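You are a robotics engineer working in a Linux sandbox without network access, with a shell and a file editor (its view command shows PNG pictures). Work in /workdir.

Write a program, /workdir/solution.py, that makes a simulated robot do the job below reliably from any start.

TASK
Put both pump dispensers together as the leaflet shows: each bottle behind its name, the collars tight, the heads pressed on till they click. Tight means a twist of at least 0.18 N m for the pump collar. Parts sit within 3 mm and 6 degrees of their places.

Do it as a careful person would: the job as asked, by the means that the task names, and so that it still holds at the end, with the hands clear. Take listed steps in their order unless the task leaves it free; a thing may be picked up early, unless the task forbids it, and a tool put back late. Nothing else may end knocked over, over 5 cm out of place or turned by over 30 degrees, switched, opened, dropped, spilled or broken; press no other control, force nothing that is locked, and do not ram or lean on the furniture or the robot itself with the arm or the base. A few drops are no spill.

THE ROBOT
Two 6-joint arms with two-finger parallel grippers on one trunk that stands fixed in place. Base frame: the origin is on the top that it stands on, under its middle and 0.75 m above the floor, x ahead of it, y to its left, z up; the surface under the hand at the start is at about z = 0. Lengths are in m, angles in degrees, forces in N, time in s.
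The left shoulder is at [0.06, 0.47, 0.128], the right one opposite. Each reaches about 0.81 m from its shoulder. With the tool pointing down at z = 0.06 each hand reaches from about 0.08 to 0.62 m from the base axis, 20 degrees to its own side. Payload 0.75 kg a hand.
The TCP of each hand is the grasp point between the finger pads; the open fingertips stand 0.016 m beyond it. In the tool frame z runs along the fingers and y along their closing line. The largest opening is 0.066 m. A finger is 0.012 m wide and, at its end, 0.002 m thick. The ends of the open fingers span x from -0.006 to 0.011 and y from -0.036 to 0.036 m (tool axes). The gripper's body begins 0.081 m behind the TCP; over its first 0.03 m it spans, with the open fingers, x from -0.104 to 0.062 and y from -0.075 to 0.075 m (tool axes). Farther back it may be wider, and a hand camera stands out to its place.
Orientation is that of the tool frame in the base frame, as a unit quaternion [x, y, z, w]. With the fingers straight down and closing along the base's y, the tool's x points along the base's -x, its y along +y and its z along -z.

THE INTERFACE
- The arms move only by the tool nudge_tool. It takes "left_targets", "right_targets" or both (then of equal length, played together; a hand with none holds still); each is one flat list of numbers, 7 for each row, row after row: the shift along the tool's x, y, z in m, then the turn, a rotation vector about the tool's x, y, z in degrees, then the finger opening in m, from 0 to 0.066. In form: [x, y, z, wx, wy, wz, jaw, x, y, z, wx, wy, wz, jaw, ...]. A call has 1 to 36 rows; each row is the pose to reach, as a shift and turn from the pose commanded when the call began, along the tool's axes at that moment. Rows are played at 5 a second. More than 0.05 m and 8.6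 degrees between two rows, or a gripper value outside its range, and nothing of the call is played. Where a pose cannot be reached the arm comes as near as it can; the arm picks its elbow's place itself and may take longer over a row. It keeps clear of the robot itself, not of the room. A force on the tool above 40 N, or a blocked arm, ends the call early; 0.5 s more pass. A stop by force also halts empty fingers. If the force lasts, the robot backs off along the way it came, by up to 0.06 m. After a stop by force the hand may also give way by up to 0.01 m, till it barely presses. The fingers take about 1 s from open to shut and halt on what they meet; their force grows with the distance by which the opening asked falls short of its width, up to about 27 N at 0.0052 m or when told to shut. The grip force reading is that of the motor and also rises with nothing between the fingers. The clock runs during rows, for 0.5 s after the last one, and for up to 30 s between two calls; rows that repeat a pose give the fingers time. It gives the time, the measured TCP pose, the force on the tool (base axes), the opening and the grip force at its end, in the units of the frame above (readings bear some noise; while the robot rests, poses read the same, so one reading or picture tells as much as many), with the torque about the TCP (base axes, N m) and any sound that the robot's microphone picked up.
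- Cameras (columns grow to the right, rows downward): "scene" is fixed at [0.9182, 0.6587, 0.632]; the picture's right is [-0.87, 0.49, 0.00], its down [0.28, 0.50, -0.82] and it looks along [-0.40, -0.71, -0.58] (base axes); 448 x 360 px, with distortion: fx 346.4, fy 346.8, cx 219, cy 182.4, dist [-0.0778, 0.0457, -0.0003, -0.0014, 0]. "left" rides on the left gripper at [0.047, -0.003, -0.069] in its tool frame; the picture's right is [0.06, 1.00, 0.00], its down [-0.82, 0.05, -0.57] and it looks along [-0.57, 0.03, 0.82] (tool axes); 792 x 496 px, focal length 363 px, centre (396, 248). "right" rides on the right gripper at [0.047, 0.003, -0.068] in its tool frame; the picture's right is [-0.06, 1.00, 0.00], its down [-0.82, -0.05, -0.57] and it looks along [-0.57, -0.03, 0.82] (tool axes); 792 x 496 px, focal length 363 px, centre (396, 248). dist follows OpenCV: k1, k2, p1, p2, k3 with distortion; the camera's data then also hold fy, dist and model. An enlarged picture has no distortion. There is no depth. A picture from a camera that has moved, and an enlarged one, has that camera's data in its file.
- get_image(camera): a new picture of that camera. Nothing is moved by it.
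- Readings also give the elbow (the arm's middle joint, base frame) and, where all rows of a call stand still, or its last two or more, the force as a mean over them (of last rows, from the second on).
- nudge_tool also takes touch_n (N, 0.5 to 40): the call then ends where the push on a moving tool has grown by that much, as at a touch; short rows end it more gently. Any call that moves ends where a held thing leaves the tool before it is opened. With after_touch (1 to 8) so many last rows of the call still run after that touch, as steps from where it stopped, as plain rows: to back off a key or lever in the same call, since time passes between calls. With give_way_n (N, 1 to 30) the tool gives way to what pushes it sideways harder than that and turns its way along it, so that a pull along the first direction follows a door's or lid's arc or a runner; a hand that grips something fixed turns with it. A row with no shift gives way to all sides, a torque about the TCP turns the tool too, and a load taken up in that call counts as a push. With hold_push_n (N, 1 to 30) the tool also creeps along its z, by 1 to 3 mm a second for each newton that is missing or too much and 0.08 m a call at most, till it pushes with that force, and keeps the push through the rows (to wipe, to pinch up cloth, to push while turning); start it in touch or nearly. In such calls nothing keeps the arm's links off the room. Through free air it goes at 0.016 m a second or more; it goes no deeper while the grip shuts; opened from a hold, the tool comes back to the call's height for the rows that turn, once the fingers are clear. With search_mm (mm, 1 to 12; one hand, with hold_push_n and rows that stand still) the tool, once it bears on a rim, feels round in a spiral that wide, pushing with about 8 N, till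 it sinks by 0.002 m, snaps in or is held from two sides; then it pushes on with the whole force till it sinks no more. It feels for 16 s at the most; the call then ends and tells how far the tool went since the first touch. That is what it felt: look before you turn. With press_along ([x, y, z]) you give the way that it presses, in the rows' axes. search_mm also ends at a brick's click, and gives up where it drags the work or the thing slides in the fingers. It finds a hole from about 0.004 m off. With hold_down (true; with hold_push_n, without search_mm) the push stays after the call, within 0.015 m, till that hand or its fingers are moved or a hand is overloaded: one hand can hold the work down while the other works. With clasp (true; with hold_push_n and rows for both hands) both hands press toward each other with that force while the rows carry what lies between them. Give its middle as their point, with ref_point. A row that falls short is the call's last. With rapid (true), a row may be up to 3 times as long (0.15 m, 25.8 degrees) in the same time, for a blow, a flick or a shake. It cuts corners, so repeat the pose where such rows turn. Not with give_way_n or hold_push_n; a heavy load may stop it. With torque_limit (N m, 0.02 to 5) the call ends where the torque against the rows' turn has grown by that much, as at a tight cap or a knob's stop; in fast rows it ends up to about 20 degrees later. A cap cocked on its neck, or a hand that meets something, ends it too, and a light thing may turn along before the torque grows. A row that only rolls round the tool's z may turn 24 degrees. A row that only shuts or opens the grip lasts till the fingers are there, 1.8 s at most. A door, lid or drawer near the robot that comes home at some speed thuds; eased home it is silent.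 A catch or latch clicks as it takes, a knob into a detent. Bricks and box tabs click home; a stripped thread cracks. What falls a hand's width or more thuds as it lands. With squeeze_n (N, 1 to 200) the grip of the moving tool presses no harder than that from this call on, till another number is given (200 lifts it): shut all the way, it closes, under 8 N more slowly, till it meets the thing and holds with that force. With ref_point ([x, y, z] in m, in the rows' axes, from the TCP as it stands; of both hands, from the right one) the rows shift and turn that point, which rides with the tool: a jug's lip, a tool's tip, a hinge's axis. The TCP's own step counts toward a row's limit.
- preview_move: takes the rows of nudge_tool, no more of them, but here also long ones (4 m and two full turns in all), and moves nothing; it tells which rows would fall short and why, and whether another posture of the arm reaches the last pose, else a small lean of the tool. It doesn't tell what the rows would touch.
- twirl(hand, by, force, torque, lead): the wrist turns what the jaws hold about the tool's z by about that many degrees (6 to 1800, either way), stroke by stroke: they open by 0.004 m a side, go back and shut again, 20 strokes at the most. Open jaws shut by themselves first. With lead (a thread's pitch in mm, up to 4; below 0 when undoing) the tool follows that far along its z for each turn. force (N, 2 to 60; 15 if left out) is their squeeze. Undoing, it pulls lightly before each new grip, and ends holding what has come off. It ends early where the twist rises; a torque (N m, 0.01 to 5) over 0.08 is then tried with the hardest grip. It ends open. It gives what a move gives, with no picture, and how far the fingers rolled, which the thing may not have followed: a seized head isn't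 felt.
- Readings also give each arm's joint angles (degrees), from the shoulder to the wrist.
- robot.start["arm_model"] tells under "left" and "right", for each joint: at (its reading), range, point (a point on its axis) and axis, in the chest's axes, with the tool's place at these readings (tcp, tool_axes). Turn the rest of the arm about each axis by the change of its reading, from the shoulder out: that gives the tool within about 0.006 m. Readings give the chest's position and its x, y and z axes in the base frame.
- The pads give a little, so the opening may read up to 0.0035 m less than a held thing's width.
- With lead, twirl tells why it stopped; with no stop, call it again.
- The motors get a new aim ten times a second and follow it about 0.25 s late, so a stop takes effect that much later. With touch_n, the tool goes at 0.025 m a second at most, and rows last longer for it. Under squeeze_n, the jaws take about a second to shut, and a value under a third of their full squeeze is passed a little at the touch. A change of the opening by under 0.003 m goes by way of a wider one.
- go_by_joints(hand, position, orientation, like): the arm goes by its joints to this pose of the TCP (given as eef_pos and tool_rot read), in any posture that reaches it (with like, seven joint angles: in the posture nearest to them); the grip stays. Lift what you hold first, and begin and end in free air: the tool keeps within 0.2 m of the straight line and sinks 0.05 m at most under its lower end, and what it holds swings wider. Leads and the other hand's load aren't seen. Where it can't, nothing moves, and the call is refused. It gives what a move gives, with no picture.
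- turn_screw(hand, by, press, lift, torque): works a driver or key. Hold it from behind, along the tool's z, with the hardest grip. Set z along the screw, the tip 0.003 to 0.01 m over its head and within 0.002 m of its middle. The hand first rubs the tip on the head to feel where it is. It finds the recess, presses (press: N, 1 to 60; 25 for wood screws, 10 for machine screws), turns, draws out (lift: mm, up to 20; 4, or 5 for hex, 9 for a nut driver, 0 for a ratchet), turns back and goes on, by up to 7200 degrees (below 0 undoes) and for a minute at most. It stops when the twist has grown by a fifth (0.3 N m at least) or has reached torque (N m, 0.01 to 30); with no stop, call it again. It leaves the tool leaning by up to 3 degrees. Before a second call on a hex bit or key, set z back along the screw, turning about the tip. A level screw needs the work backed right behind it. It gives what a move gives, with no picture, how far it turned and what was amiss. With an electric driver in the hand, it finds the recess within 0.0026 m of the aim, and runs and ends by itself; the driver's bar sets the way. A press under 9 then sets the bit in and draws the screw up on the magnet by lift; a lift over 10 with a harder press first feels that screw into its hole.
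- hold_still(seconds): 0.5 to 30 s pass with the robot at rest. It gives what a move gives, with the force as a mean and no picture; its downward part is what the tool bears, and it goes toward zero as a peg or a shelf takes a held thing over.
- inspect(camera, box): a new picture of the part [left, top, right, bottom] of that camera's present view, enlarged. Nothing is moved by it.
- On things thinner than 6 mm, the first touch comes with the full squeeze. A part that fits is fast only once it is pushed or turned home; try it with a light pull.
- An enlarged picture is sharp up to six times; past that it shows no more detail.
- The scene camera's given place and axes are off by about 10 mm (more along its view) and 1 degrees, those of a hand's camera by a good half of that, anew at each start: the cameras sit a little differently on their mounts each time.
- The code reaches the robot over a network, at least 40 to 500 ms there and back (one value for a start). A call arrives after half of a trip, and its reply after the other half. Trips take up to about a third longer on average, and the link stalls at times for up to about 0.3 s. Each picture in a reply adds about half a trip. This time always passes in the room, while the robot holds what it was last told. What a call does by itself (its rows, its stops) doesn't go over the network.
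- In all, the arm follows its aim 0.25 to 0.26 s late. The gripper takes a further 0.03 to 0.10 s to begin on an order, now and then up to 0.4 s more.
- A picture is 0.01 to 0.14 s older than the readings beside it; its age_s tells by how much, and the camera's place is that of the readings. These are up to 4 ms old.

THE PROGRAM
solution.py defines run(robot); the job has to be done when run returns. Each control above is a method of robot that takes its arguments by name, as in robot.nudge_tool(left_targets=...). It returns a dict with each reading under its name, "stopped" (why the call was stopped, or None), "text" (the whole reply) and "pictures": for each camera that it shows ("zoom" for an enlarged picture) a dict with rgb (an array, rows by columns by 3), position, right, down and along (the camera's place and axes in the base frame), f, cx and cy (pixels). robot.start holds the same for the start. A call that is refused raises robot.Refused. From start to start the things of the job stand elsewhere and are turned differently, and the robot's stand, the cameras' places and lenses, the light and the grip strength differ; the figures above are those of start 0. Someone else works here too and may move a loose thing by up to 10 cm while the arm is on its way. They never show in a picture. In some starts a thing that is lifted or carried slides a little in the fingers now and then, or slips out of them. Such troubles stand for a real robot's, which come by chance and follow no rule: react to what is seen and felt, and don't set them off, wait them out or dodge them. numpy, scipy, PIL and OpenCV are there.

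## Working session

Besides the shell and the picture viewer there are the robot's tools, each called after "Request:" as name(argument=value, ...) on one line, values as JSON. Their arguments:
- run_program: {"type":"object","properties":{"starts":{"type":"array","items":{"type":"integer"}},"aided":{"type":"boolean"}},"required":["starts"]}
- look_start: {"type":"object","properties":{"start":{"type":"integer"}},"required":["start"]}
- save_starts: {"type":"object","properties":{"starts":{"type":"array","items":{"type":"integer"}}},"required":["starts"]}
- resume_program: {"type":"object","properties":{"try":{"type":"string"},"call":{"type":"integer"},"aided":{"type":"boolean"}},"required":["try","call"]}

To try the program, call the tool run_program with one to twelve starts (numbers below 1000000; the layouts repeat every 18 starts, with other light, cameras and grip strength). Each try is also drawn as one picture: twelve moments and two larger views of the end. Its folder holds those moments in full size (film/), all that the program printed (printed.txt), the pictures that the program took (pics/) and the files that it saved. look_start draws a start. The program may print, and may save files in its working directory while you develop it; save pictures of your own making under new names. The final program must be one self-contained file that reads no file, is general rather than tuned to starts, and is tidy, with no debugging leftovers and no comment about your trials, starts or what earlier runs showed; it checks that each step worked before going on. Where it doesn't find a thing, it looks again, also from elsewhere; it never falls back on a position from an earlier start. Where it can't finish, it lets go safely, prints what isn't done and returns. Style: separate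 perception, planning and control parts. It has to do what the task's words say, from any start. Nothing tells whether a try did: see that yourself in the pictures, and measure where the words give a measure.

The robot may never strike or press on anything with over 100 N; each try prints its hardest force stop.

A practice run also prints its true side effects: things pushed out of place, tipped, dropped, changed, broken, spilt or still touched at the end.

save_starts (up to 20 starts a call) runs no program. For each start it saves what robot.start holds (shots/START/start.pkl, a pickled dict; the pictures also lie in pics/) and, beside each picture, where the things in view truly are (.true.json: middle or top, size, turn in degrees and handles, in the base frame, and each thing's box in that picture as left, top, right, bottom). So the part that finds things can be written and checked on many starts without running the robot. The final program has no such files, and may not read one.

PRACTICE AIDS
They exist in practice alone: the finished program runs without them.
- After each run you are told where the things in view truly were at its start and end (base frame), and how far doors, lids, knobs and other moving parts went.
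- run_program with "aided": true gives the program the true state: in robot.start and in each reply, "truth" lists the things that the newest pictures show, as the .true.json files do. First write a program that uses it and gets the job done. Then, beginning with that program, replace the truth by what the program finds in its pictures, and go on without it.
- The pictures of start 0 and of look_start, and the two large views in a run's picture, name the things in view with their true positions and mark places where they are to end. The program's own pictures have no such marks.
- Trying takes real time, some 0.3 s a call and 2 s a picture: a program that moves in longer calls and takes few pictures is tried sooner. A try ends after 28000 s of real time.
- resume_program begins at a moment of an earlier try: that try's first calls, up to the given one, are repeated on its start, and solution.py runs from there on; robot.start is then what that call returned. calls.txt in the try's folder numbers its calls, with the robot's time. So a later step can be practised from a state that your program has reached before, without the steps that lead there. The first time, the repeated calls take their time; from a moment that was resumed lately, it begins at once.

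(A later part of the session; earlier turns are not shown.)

Request:
run_program(starts=[120,121,122,123,124,125,138,139,140,141,142,143])

```text
start 120: the program ran to its end; ended at 1633 s after 822 calls; force stops 0; side effects: none; picture: runs/030_start120/film.png
truly, at the start (base frame, m): dispenser holder middle [0.455, -0.012, 0.019], turned 111.0 degrees; soap bottle middle [0.443, -0.314, 0.06], turned 85.0 degrees; neck seal middle [0.441, -0.213, 0.013], turned -95.0 degrees; pump barrel middle [0.528, -0.321, 0.062], turned -95.0 degrees; valve ball middle [0.511, -0.219, 0.027], turned -95.0 degrees; pump spring middle [0.586, -0.225, 0.021], turned -95.0 degrees; pump piston middle [0.598, -0.326, 0.03], turned -95.0 degrees; hand rub bottle middle [0.425, 0.305, 0.06], turned 97.0 degrees; neck seal middle [0.427, 0.204, 0.013], turned -83.0 degrees; pump barrel middle [0.509, 0.315, 0.062], turned -83.0 degrees; valve ball middle [0.496, 0.213, 0.027], turned -83.0 degrees; pump spring middle [0.571, 0.221, 0.021], turned -83.0 degrees; pump piston middle [0.579, 0.323, 0.03], turned -83.0 degrees; pump collar middle [0.668, -0.232, 0.022], turned -95.0 degrees; pump head middle [0.671, -0.333, 0.019], turned 85.0 degrees; pump collar middle [0.652, 0.231, 0.022], turned -83.0 degrees
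truly, at the end (base frame, m): dispenser holder middle [0.445, -0.006, 0.019], turned 100.0 degrees; soap bottle middle [0.453, -0.051, 0.064], turned 101.0 degrees; neck seal middle [0.453, -0.051, 0.115], turned -80.0 degrees; valve ball middle [0.454, -0.051, 0.085], turned -84.0 degrees; pump piston middle [0.453, -0.051, 0.139], turned -116.0 degrees; hand rub bottle middle [0.437, 0.041, 0.064], turned 100.0 degrees; neck seal middle [0.438, 0.04, 0.115], turned -88.0 degrees; valve ball middle [0.439, 0.04, 0.085], turned -90.0 degrees; pump spring middle [0.438, 0.04, 0.104], turned -113.0 degrees; pump piston middle [0.438, 0.04, 0.139], turned -22.0 degrees; pump collar middle [0.453, -0.051, 0.119], turned -71.0 degrees; pump head middle [0.468, -0.047, 0.163], turned 100.0 degrees; pump collar middle [0.437, 0.041, 0.119], turned -109.0 degrees; pump head middle [0.452, 0.042, 0.163], turned 100.0 degrees; hand rub pump board middle [0.535, 0.268, 0.042], turned 97.0 degrees; soap pump board middle [0.552, -0.272, 0.042], turned 85.0 degrees

start 121: the program ran to its end; ended at 1446 s after 733 calls; force stops 0; side effects: none; picture: runs/030_start121/film.png
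truly, at the start (base frame, m): dispenser holder middle [0.593, -0.055, 0.019], turned 106.0 degrees; soap bottle middle [0.452, -0.353, 0.06], turned 92.0 degrees; neck seal middle [0.439, -0.253, 0.013], turned -88.0 degrees; pump barrel middle [0.537, -0.351, 0.062], turned -88.0 degrees; valve ball middle [0.509, -0.251, 0.027], turned -88.0 degrees; pump spring middle [0.584, -0.249, 0.021], turned -88.0 degrees; pump piston middle [0.607, -0.349, 0.03], turned -88.0 degrees; hand rub bottle middle [0.411, 0.328, 0.06], turned 92.0 degrees; neck seal middle [0.404, 0.228, 0.013], turned -88.0 degrees; pump barrel middle [0.496, 0.331, 0.062], turned -88.0 degrees; pump spring middle [0.549, 0.233, 0.021], turned -88.0 degrees; pump piston middle [0.566, 0.333, 0.03], turned -88.0 degrees; pump collar middle [0.666, -0.247, 0.022], turned -88.0 degrees; pump head middle [0.68, -0.347, 0.019], turned 92.0 degrees; pump collar middle [0.631, 0.236, 0.022], turned -88.0 degrees; pump head middle [0.639, 0.336, 0.019], turned 92.0 degrees
truly, at the end (base frame, m): dispenser holder middle [0.571, -0.053, 0.019], turned 97.0 degrees; soap bottle middle [0.576, -0.099, 0.064], turned 96.0 degrees; neck seal middle [0.576, -0.098, 0.115], turned -79.0 degrees; valve ball middle [0.577, -0.099, 0.085], turned -79.0 degrees; pump piston middle [0.576, -0.099, 0.139], turned -23.0 degrees; hand rub bottle middle [0.565, -0.007, 0.064], turned 97.0 degrees; valve ball middle [0.565, -0.007, 0.085], turned -105.0 degrees; pump piston middle [0.565, -0.006, 0.139], turned -34.0 degrees; pump collar middle [0.576, -0.099, 0.119], turned -74.0 degrees; pump head middle [0.592, -0.097, 0.163], turned 98.0 degrees; pump collar middle [0.565, -0.007, 0.119], turned -126.0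 degrees; pump head middle [0.58, -0.004, 0.163], turned 98.0 degrees; hand rub pump board middle [0.517, 0.282, 0.042], turned 92.0 degrees; soap pump board middle [0.555, -0.3, 0.042], turned 92.0 degrees; napkin middle [0.383, -0.464, 0.02], its own corners [[0.359, -0.443, 0.001], [0.495, -0.436, 0.02], [0.465, -0.482, 0.064], [0.242, -0.484, 0.006]], 21% lying open; checked towel middle [0.346, 0.5, 0.023], its own corners [[0.341, 0.494, 0.001], [0.275, 0.428, 0.006], [0.381, 0.494, 0.03], [0.477, 0.477, 0.001]], 20% lying open

start 122: the program ran to its end; ended at 1284 s after 738 calls; force stops 0; side effects: none; picture: runs/030_start122/film.png
truly, at the start (base frame, m): dispenser holder middle [0.619, -0.062, 0.019], turned 80.0 degrees; soap bottle middle [0.443, -0.334, 0.06], turned 87.0 degrees; neck seal middle [0.438, -0.234, 0.013], turned -93.0 degrees; pump barrel middle [0.528, -0.338, 0.062], turned -93.0 degrees; valve ball middle [0.508, -0.237, 0.027], turned -93.0 degrees; pump spring middle [0.583, -0.241, 0.021], turned -93.0 degrees; pump piston middle [0.598, -0.341, 0.03], turned -93.0 degrees; hand rub bottle middle [0.444, 0.357, 0.06], turned 80.0 degrees; neck seal middle [0.417, 0.261, 0.013], turned -100.0 degrees; pump barrel middle [0.527, 0.343, 0.062], turned -100.0 degrees; pump spring middle [0.56, 0.236, 0.021], turned -100.0 degrees; pump piston middle [0.596, 0.331, 0.03], turned -100.0 degrees; pump collar middle [0.665, -0.245, 0.022], turned -93.0 degrees; pump head middle [0.672, -0.345, 0.019], turned 87.0 degrees; pump collar middle [0.641, 0.222, 0.022], turned -100.0 degrees; pump head middle [0.669, 0.319, 0.019], turned 80.0 degrees
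truly, at the end (base frame, m): dispenser holder middle [0.603, -0.06, 0.019], turned 93.0 degrees; soap bottle middle [0.606, -0.106, 0.064], turned 92.0 degrees; valve ball middle [0.606, -0.106, 0.085], turned -75.0 degrees; pump piston middle [0.606, -0.107, 0.139], turned -73.0 degrees; hand rub bottle middle [0.601, -0.015, 0.064], turned 93.0 degrees; neck seal middle [0.602, -0.015, 0.115], turned -119.0 degrees; pump piston middle [0.602, -0.015, 0.139], turned -114.0 degrees; pump collar middle [0.606, -0.106, 0.119], turned -77.0 degrees; pump head middle [0.62, -0.106, 0.163], turned 94.0 degrees; pump collar middle [0.601, -0.015, 0.119], turned -141.0 degrees; pump head middle [0.617, -0.015, 0.164], turned 92.0 degrees; hand rub pump board middle [0.539, 0.29, 0.042], turned 80.0 degrees; soap pump board middle [0.551, -0.289, 0.042], turned 87.0 degrees; napkin middle [0.383, -0.464, 0.02], its own corners [[0.359, -0.443, 0.001], [0.495, -0.436, 0.02], [0.465, -0.482, 0.064], [0.242, -0.484, 0.006]], 21% lying open; checked towel middle [0.346, 0.5, 0.023], its own corners [[0.341, 0.494, 0.001], [0.275, 0.428, 0.006], [0.381, 0.494, 0.03], [0.477, 0.477, 0.001]], 20% lying open; dispenser leaflet middle [0.208, -0.059, 0.133], turned 82.0 degrees

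start 123: the program ran to its end; ended at 1256 s after 721 calls; force stops 0; side effects: none; picture: runs/030_start123/film.png
truly, at the start (base frame, m): dispenser holder middle [0.614, -0.045, 0.019], turned 96.0 degrees; soap bottle middle [0.452, -0.338, 0.06], turned 88.0 degrees; neck seal middle [0.446, -0.237, 0.013], turned -92.0 degrees; pump barrel middle [0.537, -0.341, 0.062], turned -92.0 degrees; valve ball middle [0.516, -0.24, 0.027], turned -92.0 degrees; pump spring middle [0.591, -0.243, 0.021], turned -92.0 degrees; pump piston middle [0.607, -0.343, 0.03], turned -92.0 degrees; hand rub bottle middle [0.425, 0.28, 0.06], turned 108.0 degrees; neck seal middle [0.447, 0.182, 0.013], turned -72.0 degrees; pump barrel middle [0.506, 0.307, 0.062], turned -72.0 degrees; pump spring middle [0.585, 0.228, 0.021], turned -72.0 degrees; pump piston middle [0.572, 0.329, 0.03], turned -72.0 degrees; pump collar middle [0.673, -0.246, 0.022], turned -92.0 degrees; pump head middle [0.681, -0.346, 0.019], turned 88.0 degrees; pump collar middle [0.663, 0.253, 0.022], turned -72.0 degrees; pump head middle [0.642, 0.352, 0.019], turned 108.0 degrees
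truly, at the end (base frame, m): dispenser holder middle [0.597, -0.04, 0.019], turned 93.0 degrees; soap bottle middle [0.6, -0.086, 0.064], turned 92.0 degrees; pump piston middle [0.599, -0.086, 0.139], turned -63.0 degrees; hand rub bottle middle [0.595, 0.006, 0.064], turned 94.0 degrees; neck seal middle [0.595, 0.006, 0.115], turned -85.0 degrees; pump piston middle [0.595, 0.006, 0.139], turned -105.0 degrees; pump collar middle [0.6, -0.086, 0.119], turned -66.0 degrees; pump head middle [0.614, -0.086, 0.163], turned 92.0 degrees; pump collar middle [0.595, 0.006, 0.119], turned -95.0 degrees; pump head middle [0.61, 0.005, 0.163], turned 93.0 degrees; hand rub pump board middle [0.541, 0.266, 0.042], turned 108.0 degrees; soap pump board middle [0.559, -0.292, 0.042], turned 88.0 degrees; napkin middle [0.383, -0.464, 0.02], its own corners [[0.359, -0.443, 0.001], [0.495, -0.436, 0.02], [0.465, -0.482, 0.064], [0.242, -0.484, 0.006]], 21% lying open; checked towel middle [0.346, 0.5, 0.023], its own corners [[0.341, 0.494, 0.001], [0.275, 0.428, 0.006], [0.381, 0.494, 0.03], [0.477, 0.477, 0.001]], 20% lying open; dispenser leaflet middle [0.193, -0.034, 0.133], turned 99.0 degrees

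start 124: the program ran to its end; ended at 1353 s after 707 calls; force stops 0; side effects: none; picture: runs/030_start124/film.png
truly, at the start (base frame, m): dispenser holder middle [0.547, 0.015, 0.019], turned 90.0 degrees; soap bottle middle [0.453, -0.344, 0.06], turned 92.0 degrees; neck seal middle [0.438, -0.244, 0.013], turned -88.0 degrees; pump barrel middle [0.538, -0.34, 0.062], turned -88.0 degrees; valve ball middle [0.508, -0.241, 0.027], turned -88.0 degrees; pump spring middle [0.583, -0.238, 0.021], turned -88.0 degrees; pump piston middle [0.607, -0.337, 0.03], turned -88.0 degrees; hand rub bottle middle [0.43, 0.301, 0.06], turned 93.0 degrees; neck seal middle [0.426, 0.201, 0.013], turned -87.0 degrees; pump barrel middle [0.515, 0.306, 0.062], turned -87.0 degrees; valve ball middle [0.496, 0.204, 0.027], turned -87.0 degrees; pump spring middle [0.57, 0.209, 0.021], turned -87.0 degrees; pump piston middle [0.585, 0.309, 0.03], turned -87.0 degrees; pump collar middle [0.665, -0.235, 0.022], turned -88.0 degrees; pump head middle [0.681, -0.334, 0.019], turned 92.0 degrees; pump collar middle [0.652, 0.213, 0.022], turned -87.0 degrees
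truly, at the end (base frame, m): dispenser holder middle [0.522, 0.013, 0.019], turned 92.0 degrees; soap bottle middle [0.524, -0.033, 0.064], turned 90.0 degrees; neck seal middle [0.524, -0.033, 0.115], turned -91.0 degrees; pump piston middle [0.525, -0.034, 0.139], turned -17.0 degrees; hand rub bottle middle [0.521, 0.059, 0.064], turned 93.0 degrees; neck seal middle [0.522, 0.059, 0.115], turned -87.0 degrees; pump barrel middle [0.521, 0.059, 0.075], turned -121.0 degrees; valve ball middle [0.522, 0.06, 0.085], turned -102.0 degrees; pump piston middle [0.521, 0.059, 0.139], turned -98.0 degrees; pump collar middle [0.524, -0.033, 0.119], turned -70.0 degrees; pump head middle [0.541, -0.034, 0.163], turned 91.0 degrees; pump collar middle [0.521, 0.059, 0.119], turned -116.0 degrees; pump head middle [0.537, 0.059, 0.163], turned 92.0 degrees; hand rub pump board middle [0.538, 0.257, 0.042], turned 93.0 degrees; soap pump board middle [0.555, -0.289, 0.042], turned 92.0 degrees; napkin middle [0.383, -0.464, 0.02], its own corners [[0.359, -0.443, 0.001], [0.495, -0.436, 0.02], [0.465, -0.482, 0.064], [0.242, -0.484, 0.006]], 21% lying open

start 125: the program ran to its end; ended at 1533 s after 774 calls; force stops 0; side effects: none; picture: runs/030_start125/film.png
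truly, at the start (base frame, m): dispenser holder middle [0.535, -0.008, 0.019], turned 92.0 degrees; soap bottle middle [0.462, -0.327, 0.06], turned 92.0 degrees; neck seal middle [0.448, -0.227, 0.013], turned -88.0 degrees; pump barrel middle [0.547, -0.324, 0.062], turned -88.0 degrees; valve ball middle [0.518, -0.225, 0.027], turned -88.0 degrees; pump spring middle [0.593, -0.222, 0.021], turned -88.0 degrees; pump piston middle [0.617, -0.321, 0.03], turned -88.0 degrees; hand rub bottle middle [0.416, 0.314, 0.06], turned 91.0 degrees; neck seal middle [0.408, 0.214, 0.013], turned -89.0 degrees; pump barrel middle [0.501, 0.316, 0.062], turned -89.0 degrees; valve ball middle [0.478, 0.216, 0.027], turned -89.0 degrees; pump spring middle [0.553, 0.217, 0.021], turned -89.0 degrees; pump piston middle [0.571, 0.318, 0.03], turned -89.0 degrees; pump collar middle [0.675, -0.219, 0.022], turned -88.0 degrees; pump head middle [0.69, -0.319, 0.019], turned 92.0 degrees; pump collar middle [0.635, 0.219, 0.022], turned -89.0 degrees
truly, at the end (base frame, m): dispenser holder middle [0.515, -0.011, 0.019], turned 91.0 degrees; soap bottle middle [0.516, -0.057, 0.064], turned 92.0 degrees; neck seal middle [0.516, -0.057, 0.115], turned -64.0 degrees; valve ball middle [0.517, -0.057, 0.085], turned -71.0 degrees; pump piston middle [0.516, -0.057, 0.139], turned -58.0 degrees; hand rub bottle middle [0.513, 0.035, 0.064], turned 92.0 degrees; neck seal middle [0.514, 0.035, 0.115], turned -41.0 degrees; valve ball middle [0.514, 0.035, 0.085], turned -104.0 degrees; pump piston middle [0.515, 0.034, 0.139], turned -125.0 degrees; pump collar middle [0.516, -0.057, 0.119], turned -68.0 degrees; pump head middle [0.531, -0.057, 0.163], turned 90.0 degrees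; pump collar middle [0.513, 0.035, 0.119], turned -122.0 degrees; pump head middle [0.531, 0.034, 0.162], turned 91.0 degrees; hand rub pump board middle [0.522, 0.267, 0.042], turned 91.0 degrees; soap pump board middle [0.565, -0.273, 0.042], turned 92.0 degrees; napkin middle [0.383, -0.464, 0.02], its own corners [[0.359, -0.443, 0.001], [0.495, -0.436, 0.02], [0.465, -0.482, 0.064], [0.242, -0.484, 0.006]], 21% lying open

start 138: the program ran to its end; ended at 1149 s after 688 calls; force stops 0; side effects: none; picture: runs/030_start138/film.png
truly, at the start (base frame, m): dispenser holder middle [0.455, -0.012, 0.019], turned 111.0 degrees; soap bottle middle [0.443, -0.314, 0.06], turned 85.0 degrees; neck seal middle [0.441, -0.213, 0.013], turned -95.0 degrees; pump barrel middle [0.528, -0.321, 0.062], turned -95.0 degrees; valve ball middle [0.511, -0.219, 0.027], turned -95.0 degrees; pump spring middle [0.586, -0.225, 0.021], turned -95.0 degrees; pump piston middle [0.598, -0.326, 0.03], turned -95.0 degrees; hand rub bottle middle [0.425, 0.305, 0.06], turned 97.0 degrees; neck seal middle [0.427, 0.204, 0.013], turned -83.0 degrees; pump barrel middle [0.509, 0.315, 0.062], turned -83.0 degrees; pump piston middle [0.579, 0.323, 0.03], turned -83.0 degrees; pump collar middle [0.668, -0.232, 0.022], turned -95.0 degrees; pump head middle [0.671, -0.333, 0.019], turned 85.0 degrees; pump collar middle [0.652, 0.231, 0.022], turned -83.0 degrees; pump head middle [0.652, 0.332, 0.019], turned 97.0 degrees; dispenser leaflet middle [0.215, -0.038, 0.133], turned 81.0 degrees
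truly, at the end (base frame, m): dispenser holder middle [0.445, -0.007, 0.019], turned 90.0 degrees; soap bottle middle [0.445, -0.053, 0.064], turned 90.0 degrees; neck seal middle [0.446, -0.053, 0.115], turned -89.0 degrees; pump piston middle [0.446, -0.052, 0.139], turned -75.0 degrees; hand rub bottle middle [0.444, 0.04, 0.064], turned 91.0 degrees; neck seal middle [0.445, 0.04, 0.115], turned -97.0 degrees; valve ball middle [0.445, 0.04, 0.085], turned -108.0 degrees; pump piston middle [0.445, 0.04, 0.139], turned -30.0 degrees; pump collar middle [0.445, -0.053, 0.119], turned -79.0 degrees; pump head middle [0.46, -0.052, 0.163], turned 91.0 degrees; pump collar middle [0.444, 0.04, 0.119], turned -118.0 degrees; pump head middle [0.46, 0.04, 0.163], turned 90.0 degrees; hand rub pump board middle [0.535, 0.268, 0.042], turned 97.0 degrees; soap pump board middle [0.552, -0.272, 0.042], turned 85.0 degrees; napkin middle [0.383, -0.464, 0.02], its own corners [[0.359, -0.443, 0.001], [0.495, -0.436, 0.02], [0.465, -0.482, 0.064], [0.242, -0.484, 0.006]], 21% lying open; checked towel middle [0.346, 0.5, 0.023], its own corners [[0.341, 0.494, 0.001], [0.275, 0.428, 0.006], [0.381, 0.494, 0.03], [0.477, 0.477, 0.001]], 20% lying open

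start 139: the program ran to its end; ended at 546 s after 335 calls; force stops 0; side effects: none; picture: runs/030_start139/film.png
truly, at the start (base frame, m): dispenser holder middle [0.593, -0.055, 0.019], turned 106.0 degrees; soap bottle middle [0.452, -0.353, 0.06], turned 92.0 degrees; neck seal middle [0.439, -0.253, 0.013], turned -88.0 degrees; pump barrel middle [0.537, -0.351, 0.062], turned -88.0 degrees; valve ball middle [0.509, -0.251, 0.027], turned -88.0 degrees; pump spring middle [0.584, -0.249, 0.021], turned -88.0 degrees; pump piston middle [0.607, -0.349, 0.03], turned -88.0 degrees; hand rub bottle middle [0.411, 0.328, 0.06], turned 92.0 degrees; neck seal middle [0.404, 0.228, 0.013], turned -88.0 degrees; pump barrel middle [0.496, 0.331, 0.062], turned -88.0 degrees; valve ball middle [0.474, 0.23, 0.027], turned -88.0 degrees; pump spring middle [0.549, 0.233, 0.021], turned -88.0 degrees; pump piston middle [0.566, 0.333, 0.03], turned -88.0 degrees; pump collar middle [0.666, -0.247, 0.022], turned -88.0 degrees; pump head middle [0.68, -0.347, 0.019], turned 92.0 degrees; pump collar middle [0.631, 0.236, 0.022], turned -88.0 degrees
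truly, at the end (base frame, m): dispenser holder middle [0.568, -0.048, 0.019], turned 98.0 degrees; soap bottle middle [0.573, -0.093, 0.064], turned 96.0 degrees; neck seal middle [0.573, -0.093, 0.115], turned -63.0 degrees; pump barrel middle [0.573, -0.093, 0.076], turned -56.0 degrees; valve ball middle [0.509, -0.251, 0.027], turned -88.0 degrees; pump spring middle [0.584, -0.249, 0.021], turned -88.0 degrees; pump piston middle [0.606, -0.349, 0.03], turned -88.0 degrees; hand rub bottle middle [0.561, -0.002, 0.064], turned 98.0 degrees; neck seal middle [0.56, -0.003, 0.115], turned -23.0 degrees; pump barrel middle [0.46, 0.343, 0.062], turned -123.0 degrees; valve ball middle [0.474, 0.23, 0.027], turned -88.0 degrees; pump spring middle [0.549, 0.233, 0.021], turned -88.0 degrees; pump piston middle [0.566, 0.333, 0.03], turned -88.0 degrees; pump collar middle [0.666, -0.247, 0.022], turned -88.0 degrees; pump head middle [0.68, -0.347, 0.019], turned 92.0 degrees; pump collar middle [0.631, 0.236, 0.022], turned -88.0 degrees
Gave up: the barrel is not to be seen.
Not done: fitting the right ball, fitting the right spring, fitting the right piston, fitting the right collar, fitting the right head, tightening the right collar, setting the right head straight, fitting the left barrel, fitting the left ball, fitting the left spring, fitting the left piston, fitting the left collar, fitting the left head, tightening the left collar, setting the left head straight.

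start 140: the program ran to its end; ended at 429 s after 197 calls; force stops 0; side effects: none; picture: runs/030_start140/film.png
truly, at the start (base frame, m): dispenser holder middle [0.619, -0.062, 0.019], turned 80.0 degrees; soap bottle middle [0.443, -0.334, 0.06], turned 87.0 degrees; neck seal middle [0.438, -0.234, 0.013], turned -93.0 degrees; pump barrel middle [0.528, -0.338, 0.062], turned -93.0 degrees; valve ball middle [0.508, -0.237, 0.027], turned -93.0 degrees; pump spring middle [0.583, -0.241, 0.021], turned -93.0 degrees; pump piston middle [0.598, -0.341, 0.03], turned -93.0 degrees; hand rub bottle middle [0.444, 0.357, 0.06], turned 80.0 degrees; neck seal middle [0.417, 0.261, 0.013], turned -100.0 degrees; pump barrel middle [0.527, 0.343, 0.062], turned -100.0 degrees; pump spring middle [0.56, 0.236, 0.021], turned -100.0 degrees; pump piston middle [0.596, 0.331, 0.03], turned -100.0 degrees; pump collar middle [0.665, -0.245, 0.022], turned -93.0 degrees; pump head middle [0.672, -0.345, 0.019], turned 87.0 degrees; pump collar middle [0.641, 0.222, 0.022], turned -100.0 degrees; pump head middle [0.669, 0.319, 0.019], turned 80.0 degrees
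truly, at the end (base frame, m): dispenser holder middle [0.604, -0.057, 0.019], turned 92.0 degrees; soap bottle middle [0.605, -0.103, 0.064], turned 91.0 degrees; neck seal middle [0.438, -0.234, 0.013], turned -93.0 degrees; pump barrel middle [0.528, -0.338, 0.062], turned -93.0 degrees; valve ball middle [0.508, -0.237, 0.027], turned -93.0 degrees; pump spring middle [0.583, -0.241, 0.021], turned -93.0 degrees; pump piston middle [0.598, -0.341, 0.03], turned -93.0 degrees; hand rub bottle middle [0.435, 0.149, 0.028], turned -88.0 degrees; neck seal middle [0.417, 0.26, 0.013], turned -100.0 degrees; pump barrel middle [0.527, 0.343, 0.062], turned -100.0 degrees; pump spring middle [0.56, 0.236, 0.021], turned -100.0 degrees; pump piston middle [0.596, 0.331, 0.03], turned -100.0 degrees; pump collar middle [0.665, -0.245, 0.022], turned -93.0 degrees; pump head middle [0.672, -0.345, 0.019], turned 87.0 degrees; pump collar middle [0.641, 0.222, 0.022], turned -100.0 degrees; pump head middle [0.669, 0.319, 0.019], turned 80.0 degrees
Gave up: the bottle is not to be seen.
Not done: fitting the right seal, fitting the right barrel, fitting the right ball, fitting the right spring, fitting the right piston, fitting the right collar, fitting the right head, tightening the right collar, setting the right head straight, fitting the left bottle, fitting the left seal, fitting the left barrel, fitting the left ball, fitting the left spring, fitting the left piston, fitting the left collar, fitting the left head, tightening the left collar, setting the left head straight.

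start 141: the program ran to its end; ended at 1361 s after 816 calls; force stops 0; side effects: none; picture: runs/030_start141/film.png
truly, at the start (base frame, m): dispenser holder middle [0.614, -0.045, 0.019], turned 96.0 degrees; soap bottle middle [0.452, -0.338, 0.06], turned 88.0 degrees; neck seal middle [0.446, -0.237, 0.013], turned -92.0 degrees; pump barrel middle [0.537, -0.341, 0.062], turned -92.0 degrees; valve ball middle [0.516, -0.24, 0.027], turned -92.0 degrees; pump spring middle [0.591, -0.243, 0.021], turned -92.0 degrees; hand rub bottle middle [0.425, 0.28, 0.06], turned 108.0 degrees; neck seal middle [0.447, 0.182, 0.013], turned -72.0 degrees; pump barrel middle [0.506, 0.307, 0.062], turned -72.0 degrees; valve ball middle [0.513, 0.204, 0.027], turned -72.0 degrees; pump spring middle [0.585, 0.228, 0.021], turned -72.0 degrees; pump piston middle [0.572, 0.329, 0.03], turned -72.0 degrees; pump collar middle [0.673, -0.246, 0.022], turned -92.0 degrees; pump head middle [0.681, -0.346, 0.019], turned 88.0 degrees; pump collar middle [0.663, 0.253, 0.022], turned -72.0 degrees; pump head middle [0.642, 0.352, 0.019], turned 108.0 degrees
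truly, at the end (base frame, m): dispenser holder middle [0.602, -0.033, 0.019], turned 95.0 degrees; soap bottle middle [0.607, -0.078, 0.064], turned 95.0 degrees; neck seal middle [0.607, -0.078, 0.115], turned -69.0 degrees; valve ball middle [0.607, -0.078, 0.085], turned -71.0 degrees; pump piston middle [0.606, -0.078, 0.139], turned -62.0 degrees; hand rub bottle middle [0.598, 0.013, 0.064], turned 97.0 degrees; neck seal middle [0.598, 0.013, 0.115], turned -76.0 degrees; pump piston middle [0.598, 0.013, 0.139], turned -87.0 degrees; pump collar middle [0.607, -0.078, 0.119], turned -63.0 degrees; pump head middle [0.621, -0.078, 0.163], turned 94.0 degrees; pump collar middle [0.598, 0.013, 0.119], turned -101.0 degrees; pump head middle [0.614, 0.013, 0.163], turned 94.0 degrees; hand rub pump board middle [0.54, 0.266, 0.042], turned 108.0 degrees; soap pump board middle [0.559, -0.292, 0.042], turned 88.0 degrees; napkin middle [0.383, -0.464, 0.02], its own corners [[0.359, -0.443, 0.001], [0.495, -0.436, 0.02], [0.465, -0.482, 0.064], [0.242, -0.484, 0.006]], 21% lying open; checked towel middle [0.346, 0.5, 0.023], its own corners [[0.341, 0.494, 0.001], [0.275, 0.428, 0.006], [0.381, 0.494, 0.03], [0.477, 0.477, 0.001]], 20% lying open

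start 142: the program ran to its end; ended at 1251 s after 764 calls; force stops 0; side effects: none; picture: runs/030_start142/film.png
truly, at the start (base frame, m): dispenser holder middle [0.547, 0.015, 0.019], turned 90.0 degrees; soap bottle middle [0.453, -0.344, 0.06], turned 92.0 degrees; neck seal middle [0.438, -0.244, 0.013], turned -88.0 degrees; pump barrel middle [0.538, -0.34, 0.062], turned -88.0 degrees; valve ball middle [0.508, -0.241, 0.027], turned -88.0 degrees; pump spring middle [0.583, -0.238, 0.021], turned -88.0 degrees; pump piston middle [0.607, -0.337, 0.03], turned -88.0 degrees; hand rub bottle middle [0.43, 0.301, 0.06], turned 93.0 degrees; neck seal middle [0.426, 0.201, 0.013], turned -87.0 degrees; pump barrel middle [0.515, 0.306, 0.062], turned -87.0 degrees; pump spring middle [0.57, 0.209, 0.021], turned -87.0 degrees; pump piston middle [0.585, 0.309, 0.03], turned -87.0 degrees; pump collar middle [0.665, -0.235, 0.022], turned -88.0 degrees; pump head middle [0.681, -0.334, 0.019], turned 92.0 degrees; pump collar middle [0.652, 0.213, 0.022], turned -87.0 degrees; pump head middle [0.659, 0.313, 0.019], turned 93.0 degrees
truly, at the end (base frame, m): dispenser holder middle [0.525, 0.011, 0.019], turned 91.0 degrees; soap bottle middle [0.526, -0.035, 0.064], turned 89.0 degrees; neck seal middle [0.526, -0.035, 0.115], turned -92.0 degrees; valve ball middle [0.527, -0.034, 0.085], turned -83.0 degrees; pump piston middle [0.527, -0.035, 0.139], turned -7.0 degrees; hand rub bottle middle [0.525, 0.057, 0.064], turned 91.0 degrees; neck seal middle [0.524, 0.057, 0.115], turned -91.0 degrees; valve ball middle [0.524, 0.057, 0.085], turned -94.0 degrees; pump piston middle [0.526, 0.057, 0.139], turned -86.0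 degrees; pump collar middle [0.526, -0.035, 0.119], turned -70.0 degrees; pump head middle [0.542, -0.035, 0.163], turned 90.0 degrees; pump collar middle [0.525, 0.057, 0.119], turned -85.0 degrees; pump head middle [0.543, 0.058, 0.162], turned 91.0 degrees; hand rub pump board middle [0.537, 0.257, 0.042], turned 93.0 degrees; soap pump board middle [0.555, -0.289, 0.042], turned 92.0 degrees; napkin middle [0.383, -0.464, 0.02], its own corners [[0.359, -0.443, 0.001], [0.495, -0.436, 0.02], [0.465, -0.482, 0.064], [0.242, -0.484, 0.006]], 21% lying open

start 143: the program ran to its end; ended at 1335 s after 722 calls; force stops 0; side effects: none; picture: runs/030_start143/film.png
truly, at the start (base frame, m): dispenser holder middle [0.535, -0.008, 0.019], turned 92.0 degrees; soap bottle middle [0.462, -0.327, 0.06], turned 92.0 degrees; neck seal middle [0.448, -0.227, 0.013], turned -88.0 degrees; pump barrel middle [0.547, -0.324, 0.062], turned -88.0 degrees; valve ball middle [0.518, -0.225, 0.027], turned -88.0 degrees; pump spring middle [0.593, -0.222, 0.021], turned -88.0 degrees; pump piston middle [0.617, -0.321, 0.03], turned -88.0 degrees; hand rub bottle middle [0.416, 0.314, 0.06], turned 91.0 degrees; neck seal middle [0.408, 0.214, 0.013], turned -89.0 degrees; pump barrel middle [0.501, 0.316, 0.062], turned -89.0 degrees; valve ball middle [0.478, 0.216, 0.027], turned -89.0 degrees; pump spring middle [0.553, 0.217, 0.021], turned -89.0 degrees; pump piston middle [0.571, 0.318, 0.03], turned -89.0 degrees; pump collar middle [0.675, -0.219, 0.022], turned -88.0 degrees; pump head middle [0.69, -0.319, 0.019], turned 92.0 degrees; pump collar middle [0.635, 0.219, 0.022], turned -89.0 degrees
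truly, at the end (base frame, m): dispenser holder middle [0.509, -0.003, 0.019], turned 92.0 degrees; soap bottle middle [0.511, -0.049, 0.064], turned 91.0 degrees; neck seal middle [0.511, -0.049, 0.115], turned -70.0 degrees; valve ball middle [0.511, -0.049, 0.085], turned -60.0 degrees; pump piston middle [0.512, -0.049, 0.139], turned -69.0 degrees; hand rub bottle middle [0.506, 0.042, 0.064], turned 92.0 degrees; neck seal middle [0.507, 0.042, 0.115], turned -37.0 degrees; pump barrel middle [0.507, 0.042, 0.075], turned -118.0 degrees; valve ball middle [0.507, 0.042, 0.085], turned -108.0 degrees; pump spring middle [0.507, 0.042, 0.104], turned -128.0 degrees; pump piston middle [0.506, 0.042, 0.139], turned -105.0 degrees; pump collar middle [0.511, -0.049, 0.119], turned -78.0 degrees; pump head middle [0.528, -0.049, 0.163], turned 91.0 degrees; pump collar middle [0.506, 0.042, 0.119], turned -128.0 degrees; pump head middle [0.521, 0.042, 0.163], turned 91.0 degrees; hand rub pump board middle [0.522, 0.267, 0.042], turned 91.0 degrees
```

```bash
cd /workdir/dev; python3 seq.py 030; python3 seq.py 030 139:5:10 140:1:10; sed -n 92,112p ../runs/030_start140/calls.txt | tr '\n' ';'
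```

```text
120 r7 l7 r2 l2 r1 l1 z1         | r6 l6 r5 l5 r6 l6 r4 l4 r4 l4 r5 l5 r25 l20 r8 l8 r5 l1 r5 l1 r1 l1 r3 l1 r5 l5 r5 l5 r1 l1
121 r7 l7 r2 l2 r1 l1 z1         | r6 l6 r5 l5 r6 l6 r4 l4 r4 l4 r5 l5 r26 l21 r8 l8 r1 l1 r3 l1 r1 l5 r1 l1
122 r7 l7 r5 l1 z1               | r6 l6 r8 l5 r6 l6 r4 l4 r4 l4 r5 l5 r23 l20 r8 l8 r1 l1 r3 l1 r1 l5 r1 l1
123 r7 l7 r5 l1 z1               | r6 l6 r5 l5 r6 l6 r4 l4 r4 l4 r5 l5 r22 l21 r8 l8 r1 l1 r3 l1 r1 l1
124 r7 l7 r2 l2 r1 l1 z1         | r11 l6 r5 l5 r6 l6 r4 l4 r4 l4 r5 l5 r23 l20 r8 l8 r1 l1 r3 l1 r1 l5 r1 l1
125 r7 l7 r2 l2 r1 l1 z1         | r6 l6 r5 l5 r6 l6 r4 l4 r4 l4 r5 l5 r22 l20 r8 l8 r5 l1 r1 l1 r3 l1 r5 l1 r1 l1
138 r7 l7 r2 l2 r1 l1 z1         | r6 l6 r5 l5 r6 l6 r4 l4 r4 l4 r5 l5 r24 l20 r8 l8 r1 l1 r1 l1 r1 l1
139 r7 l7 r2 l2 r1 l1 z1         | r6 l6 r5 l5 r6 l30 r3 l1
140 r7 l7 r5 l1 z1               | r6 l34 r3 l1
141 r7 l7 r5 l1 z1               | r6 l6 r5 l5 r6 l6 r4 l4 r4 l4 r5 l5 r21 l20 r8 l8 r1 l5 r1 l1 r3 l1 r5 l1 r1 l5 r5 l1 r5 l1 r1 l1
142 r7 l7 r2 l2 r1 l1 z1         | r6 l6 r5 l5 r6 l6 r4 l4 r4 l4 r5 l5 r22 l23 r8 l8 r1 l1 r3 l1 r1 l5 r1 l5 r1 l1
143 r7 l7 r2 l2 r1 l1 z1         | r6 l6 r5 l5 r6 l6 r4 l4 r4 l4 r5 l5 r23 l20 r11 l8 r1 l1 r3 l1 r1 l5 r1 l1
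92 170.5 s nudge_tool;93 170.8 s get_image;94 173.3 s nudge_tool;95 174.8 s nudge_tool;96 177.8 s nudge_tool;97 178.8 s go_by_joints;98 180.2 s nudge_tool;99 183.4 s nudge_tool;100 184.4 s go_by_joints;101 187.1 s nudge_tool;102 187.4 s get_image;103 193.1 s nudge_tool;104 193.3 s get_image;105 200.6 s nudge_tool;106 200.8 s get_image;107 205.7 s nudge_tool;108 205.9 s get_image;109 208.9 s nudge_tool;110 209.2 s get_image;111 214.3 s nudge_tool;112 214.6 s get_image;
```

View /tmp/a.png

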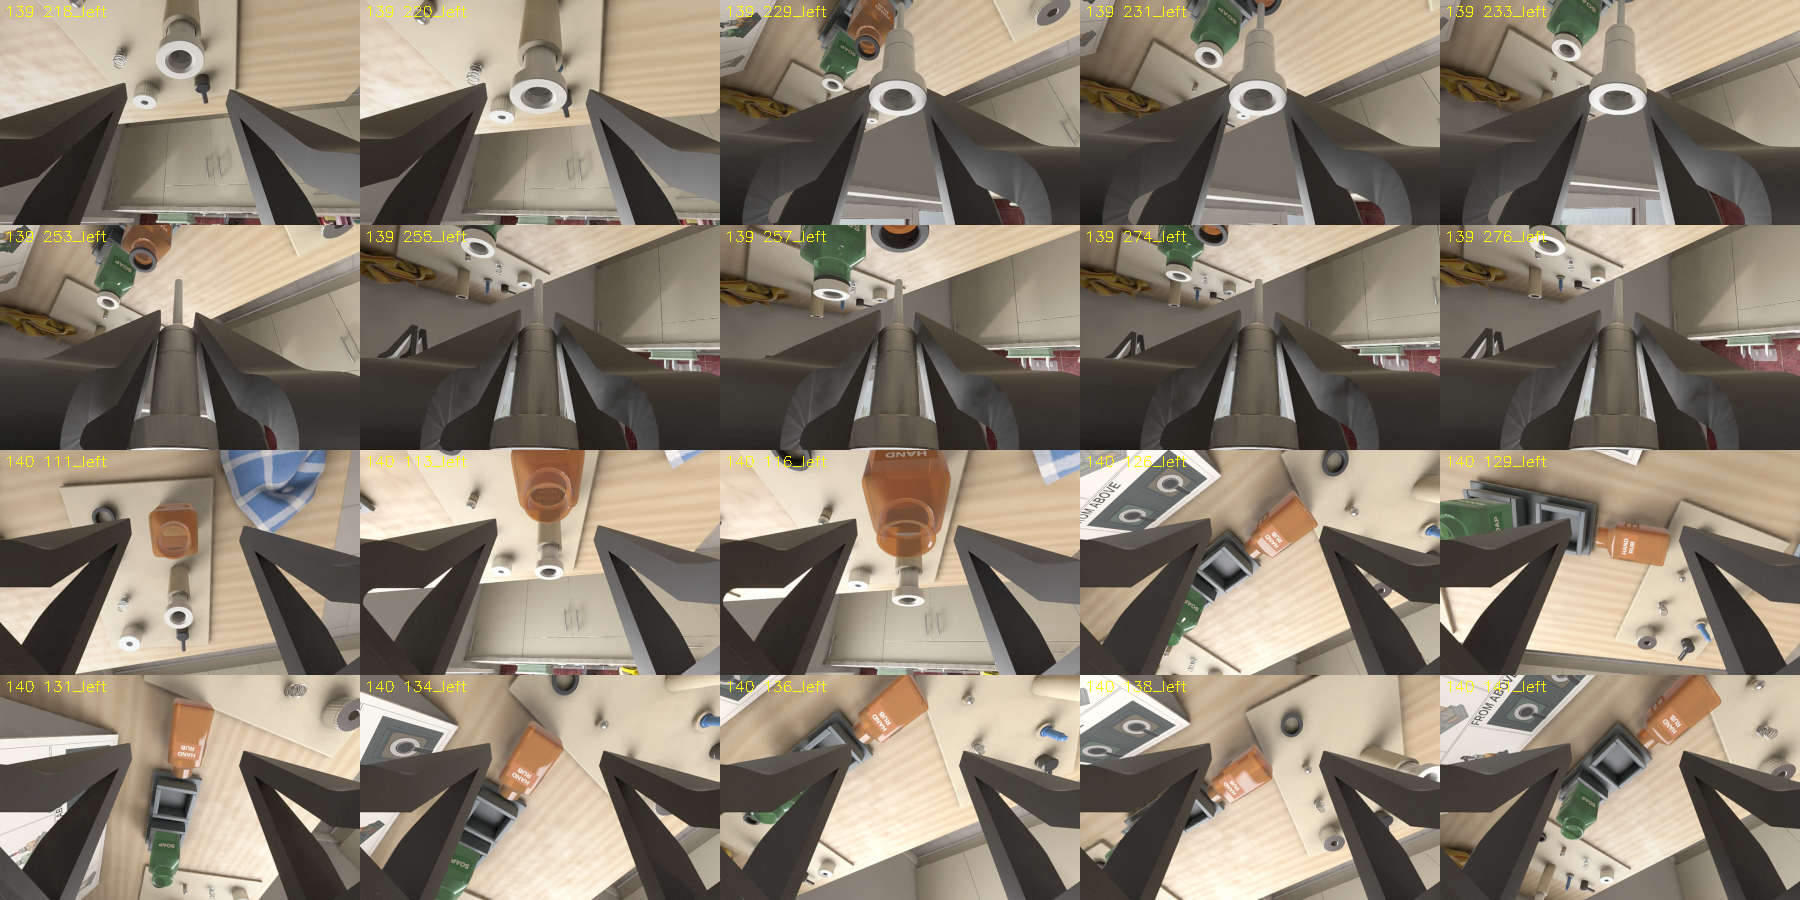

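```bash
cd /workdir/runs; sed -n 220,256p 030_start139/calls.txt | tr '\n' ';'; echo; sed -n 116,127p 030_start140/calls.txt | tr '\n' ';'; ls 030_start139/film 030_start140/film; python3 - <<'EOF'
import cv2,numpy as np,sys
sys.argv=['x']; 
import glob,re
def groups(d):
    P=sorted((int(m[1]),m[2],p) for p in glob.glob(d+'/pics/*.png') for m in [re.search(r'pics/(\d+)_(\w+)',p)])
    G=[]
    for n,s,p in P:
        if n==0: continue
        if G and G[-1][0]==s[0]: G[-1][1].append(p)
        else: G.append([s[0],[p]])
    z=[g[0] for g in G].index('z')
    return G[z+1:]
rows=[]
for d in('030_start139','030_start121'):
    P=groups(d)[5][1][1:5]
    rows.append(np.hstack([cv2.resize(cv2.imread(p)[0:270,260:520],None,fx=1.7,fy=1.7) for p in P]))
cv2.imwrite('/tmp/a.png',np.vstack(rows))
EOF
```

```text
220 339.7 s get_image;221 341.9 s nudge_tool;222 342.0 s get_image;223 343.7 s nudge_tool;224 344.7 s nudge_tool;225 345.8 s nudge_tool;226 346.9 s nudge_tool;227 348.3 s nudge_tool;228 349.8 s nudge_tool;229 351.3 s nudge_tool;230 352.7 s nudge_tool;231 355.6 s nudge_tool;232 358.7 s nudge_tool;233 361.4 s nudge_tool;234 365.4 s nudge_tool;235 366.3 s go_by_joints;236 370.2 s nudge_tool;237 370.4 s get_image;238 373.3 s nudge_tool;239 373.5 s get_image;240 375.7 s nudge_tool;241 375.9 s get_image;242 377.4 s nudge_tool;243 378.5 s nudge_tool;244 379.6 s nudge_tool;245 381.1 s nudge_tool;246 382.1 s nudge_tool;247 383.2 s nudge_tool;248 384.7 s nudge_tool;249 385.8 s nudge_tool;250 387.2 s nudge_tool;251 388.7 s nudge_tool;252 389.8 s nudge_tool;253 390.9 s nudge_tool;254 391.9 s nudge_tool;255 393.0 s nudge_tool;256 394.7 s nudge_tool;
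116 226.1 s nudge_tool;117 227.1 s go_by_joints;118 229.8 s nudge_tool;119 230.1 s get_image;120 235.6 s nudge_tool;121 235.9 s get_image;122 242.6 s nudge_tool;123 242.9 s get_image;124 248.6 s nudge_tool;125 248.9 s get_image;126 253.0 s nudge_tool;127 253.3 s get_image;030_start139/film:
00_0s.png
01_25s.png
02_55s.png
03_77s.png
04_110s.png
05_140s.png
06_185s.png
07_236s.png
08_296s.png
09_370s.png
10_460s.png
11_546s.png

030_start140/film:
00_0s.png
01_29s.png
02_50s.png
03_79s.png
04_96s.png
05_124s.png
06_149s.png
07_193s.png
08_236s.png
09_296s.png
10_351s.png
11_429s.png
```

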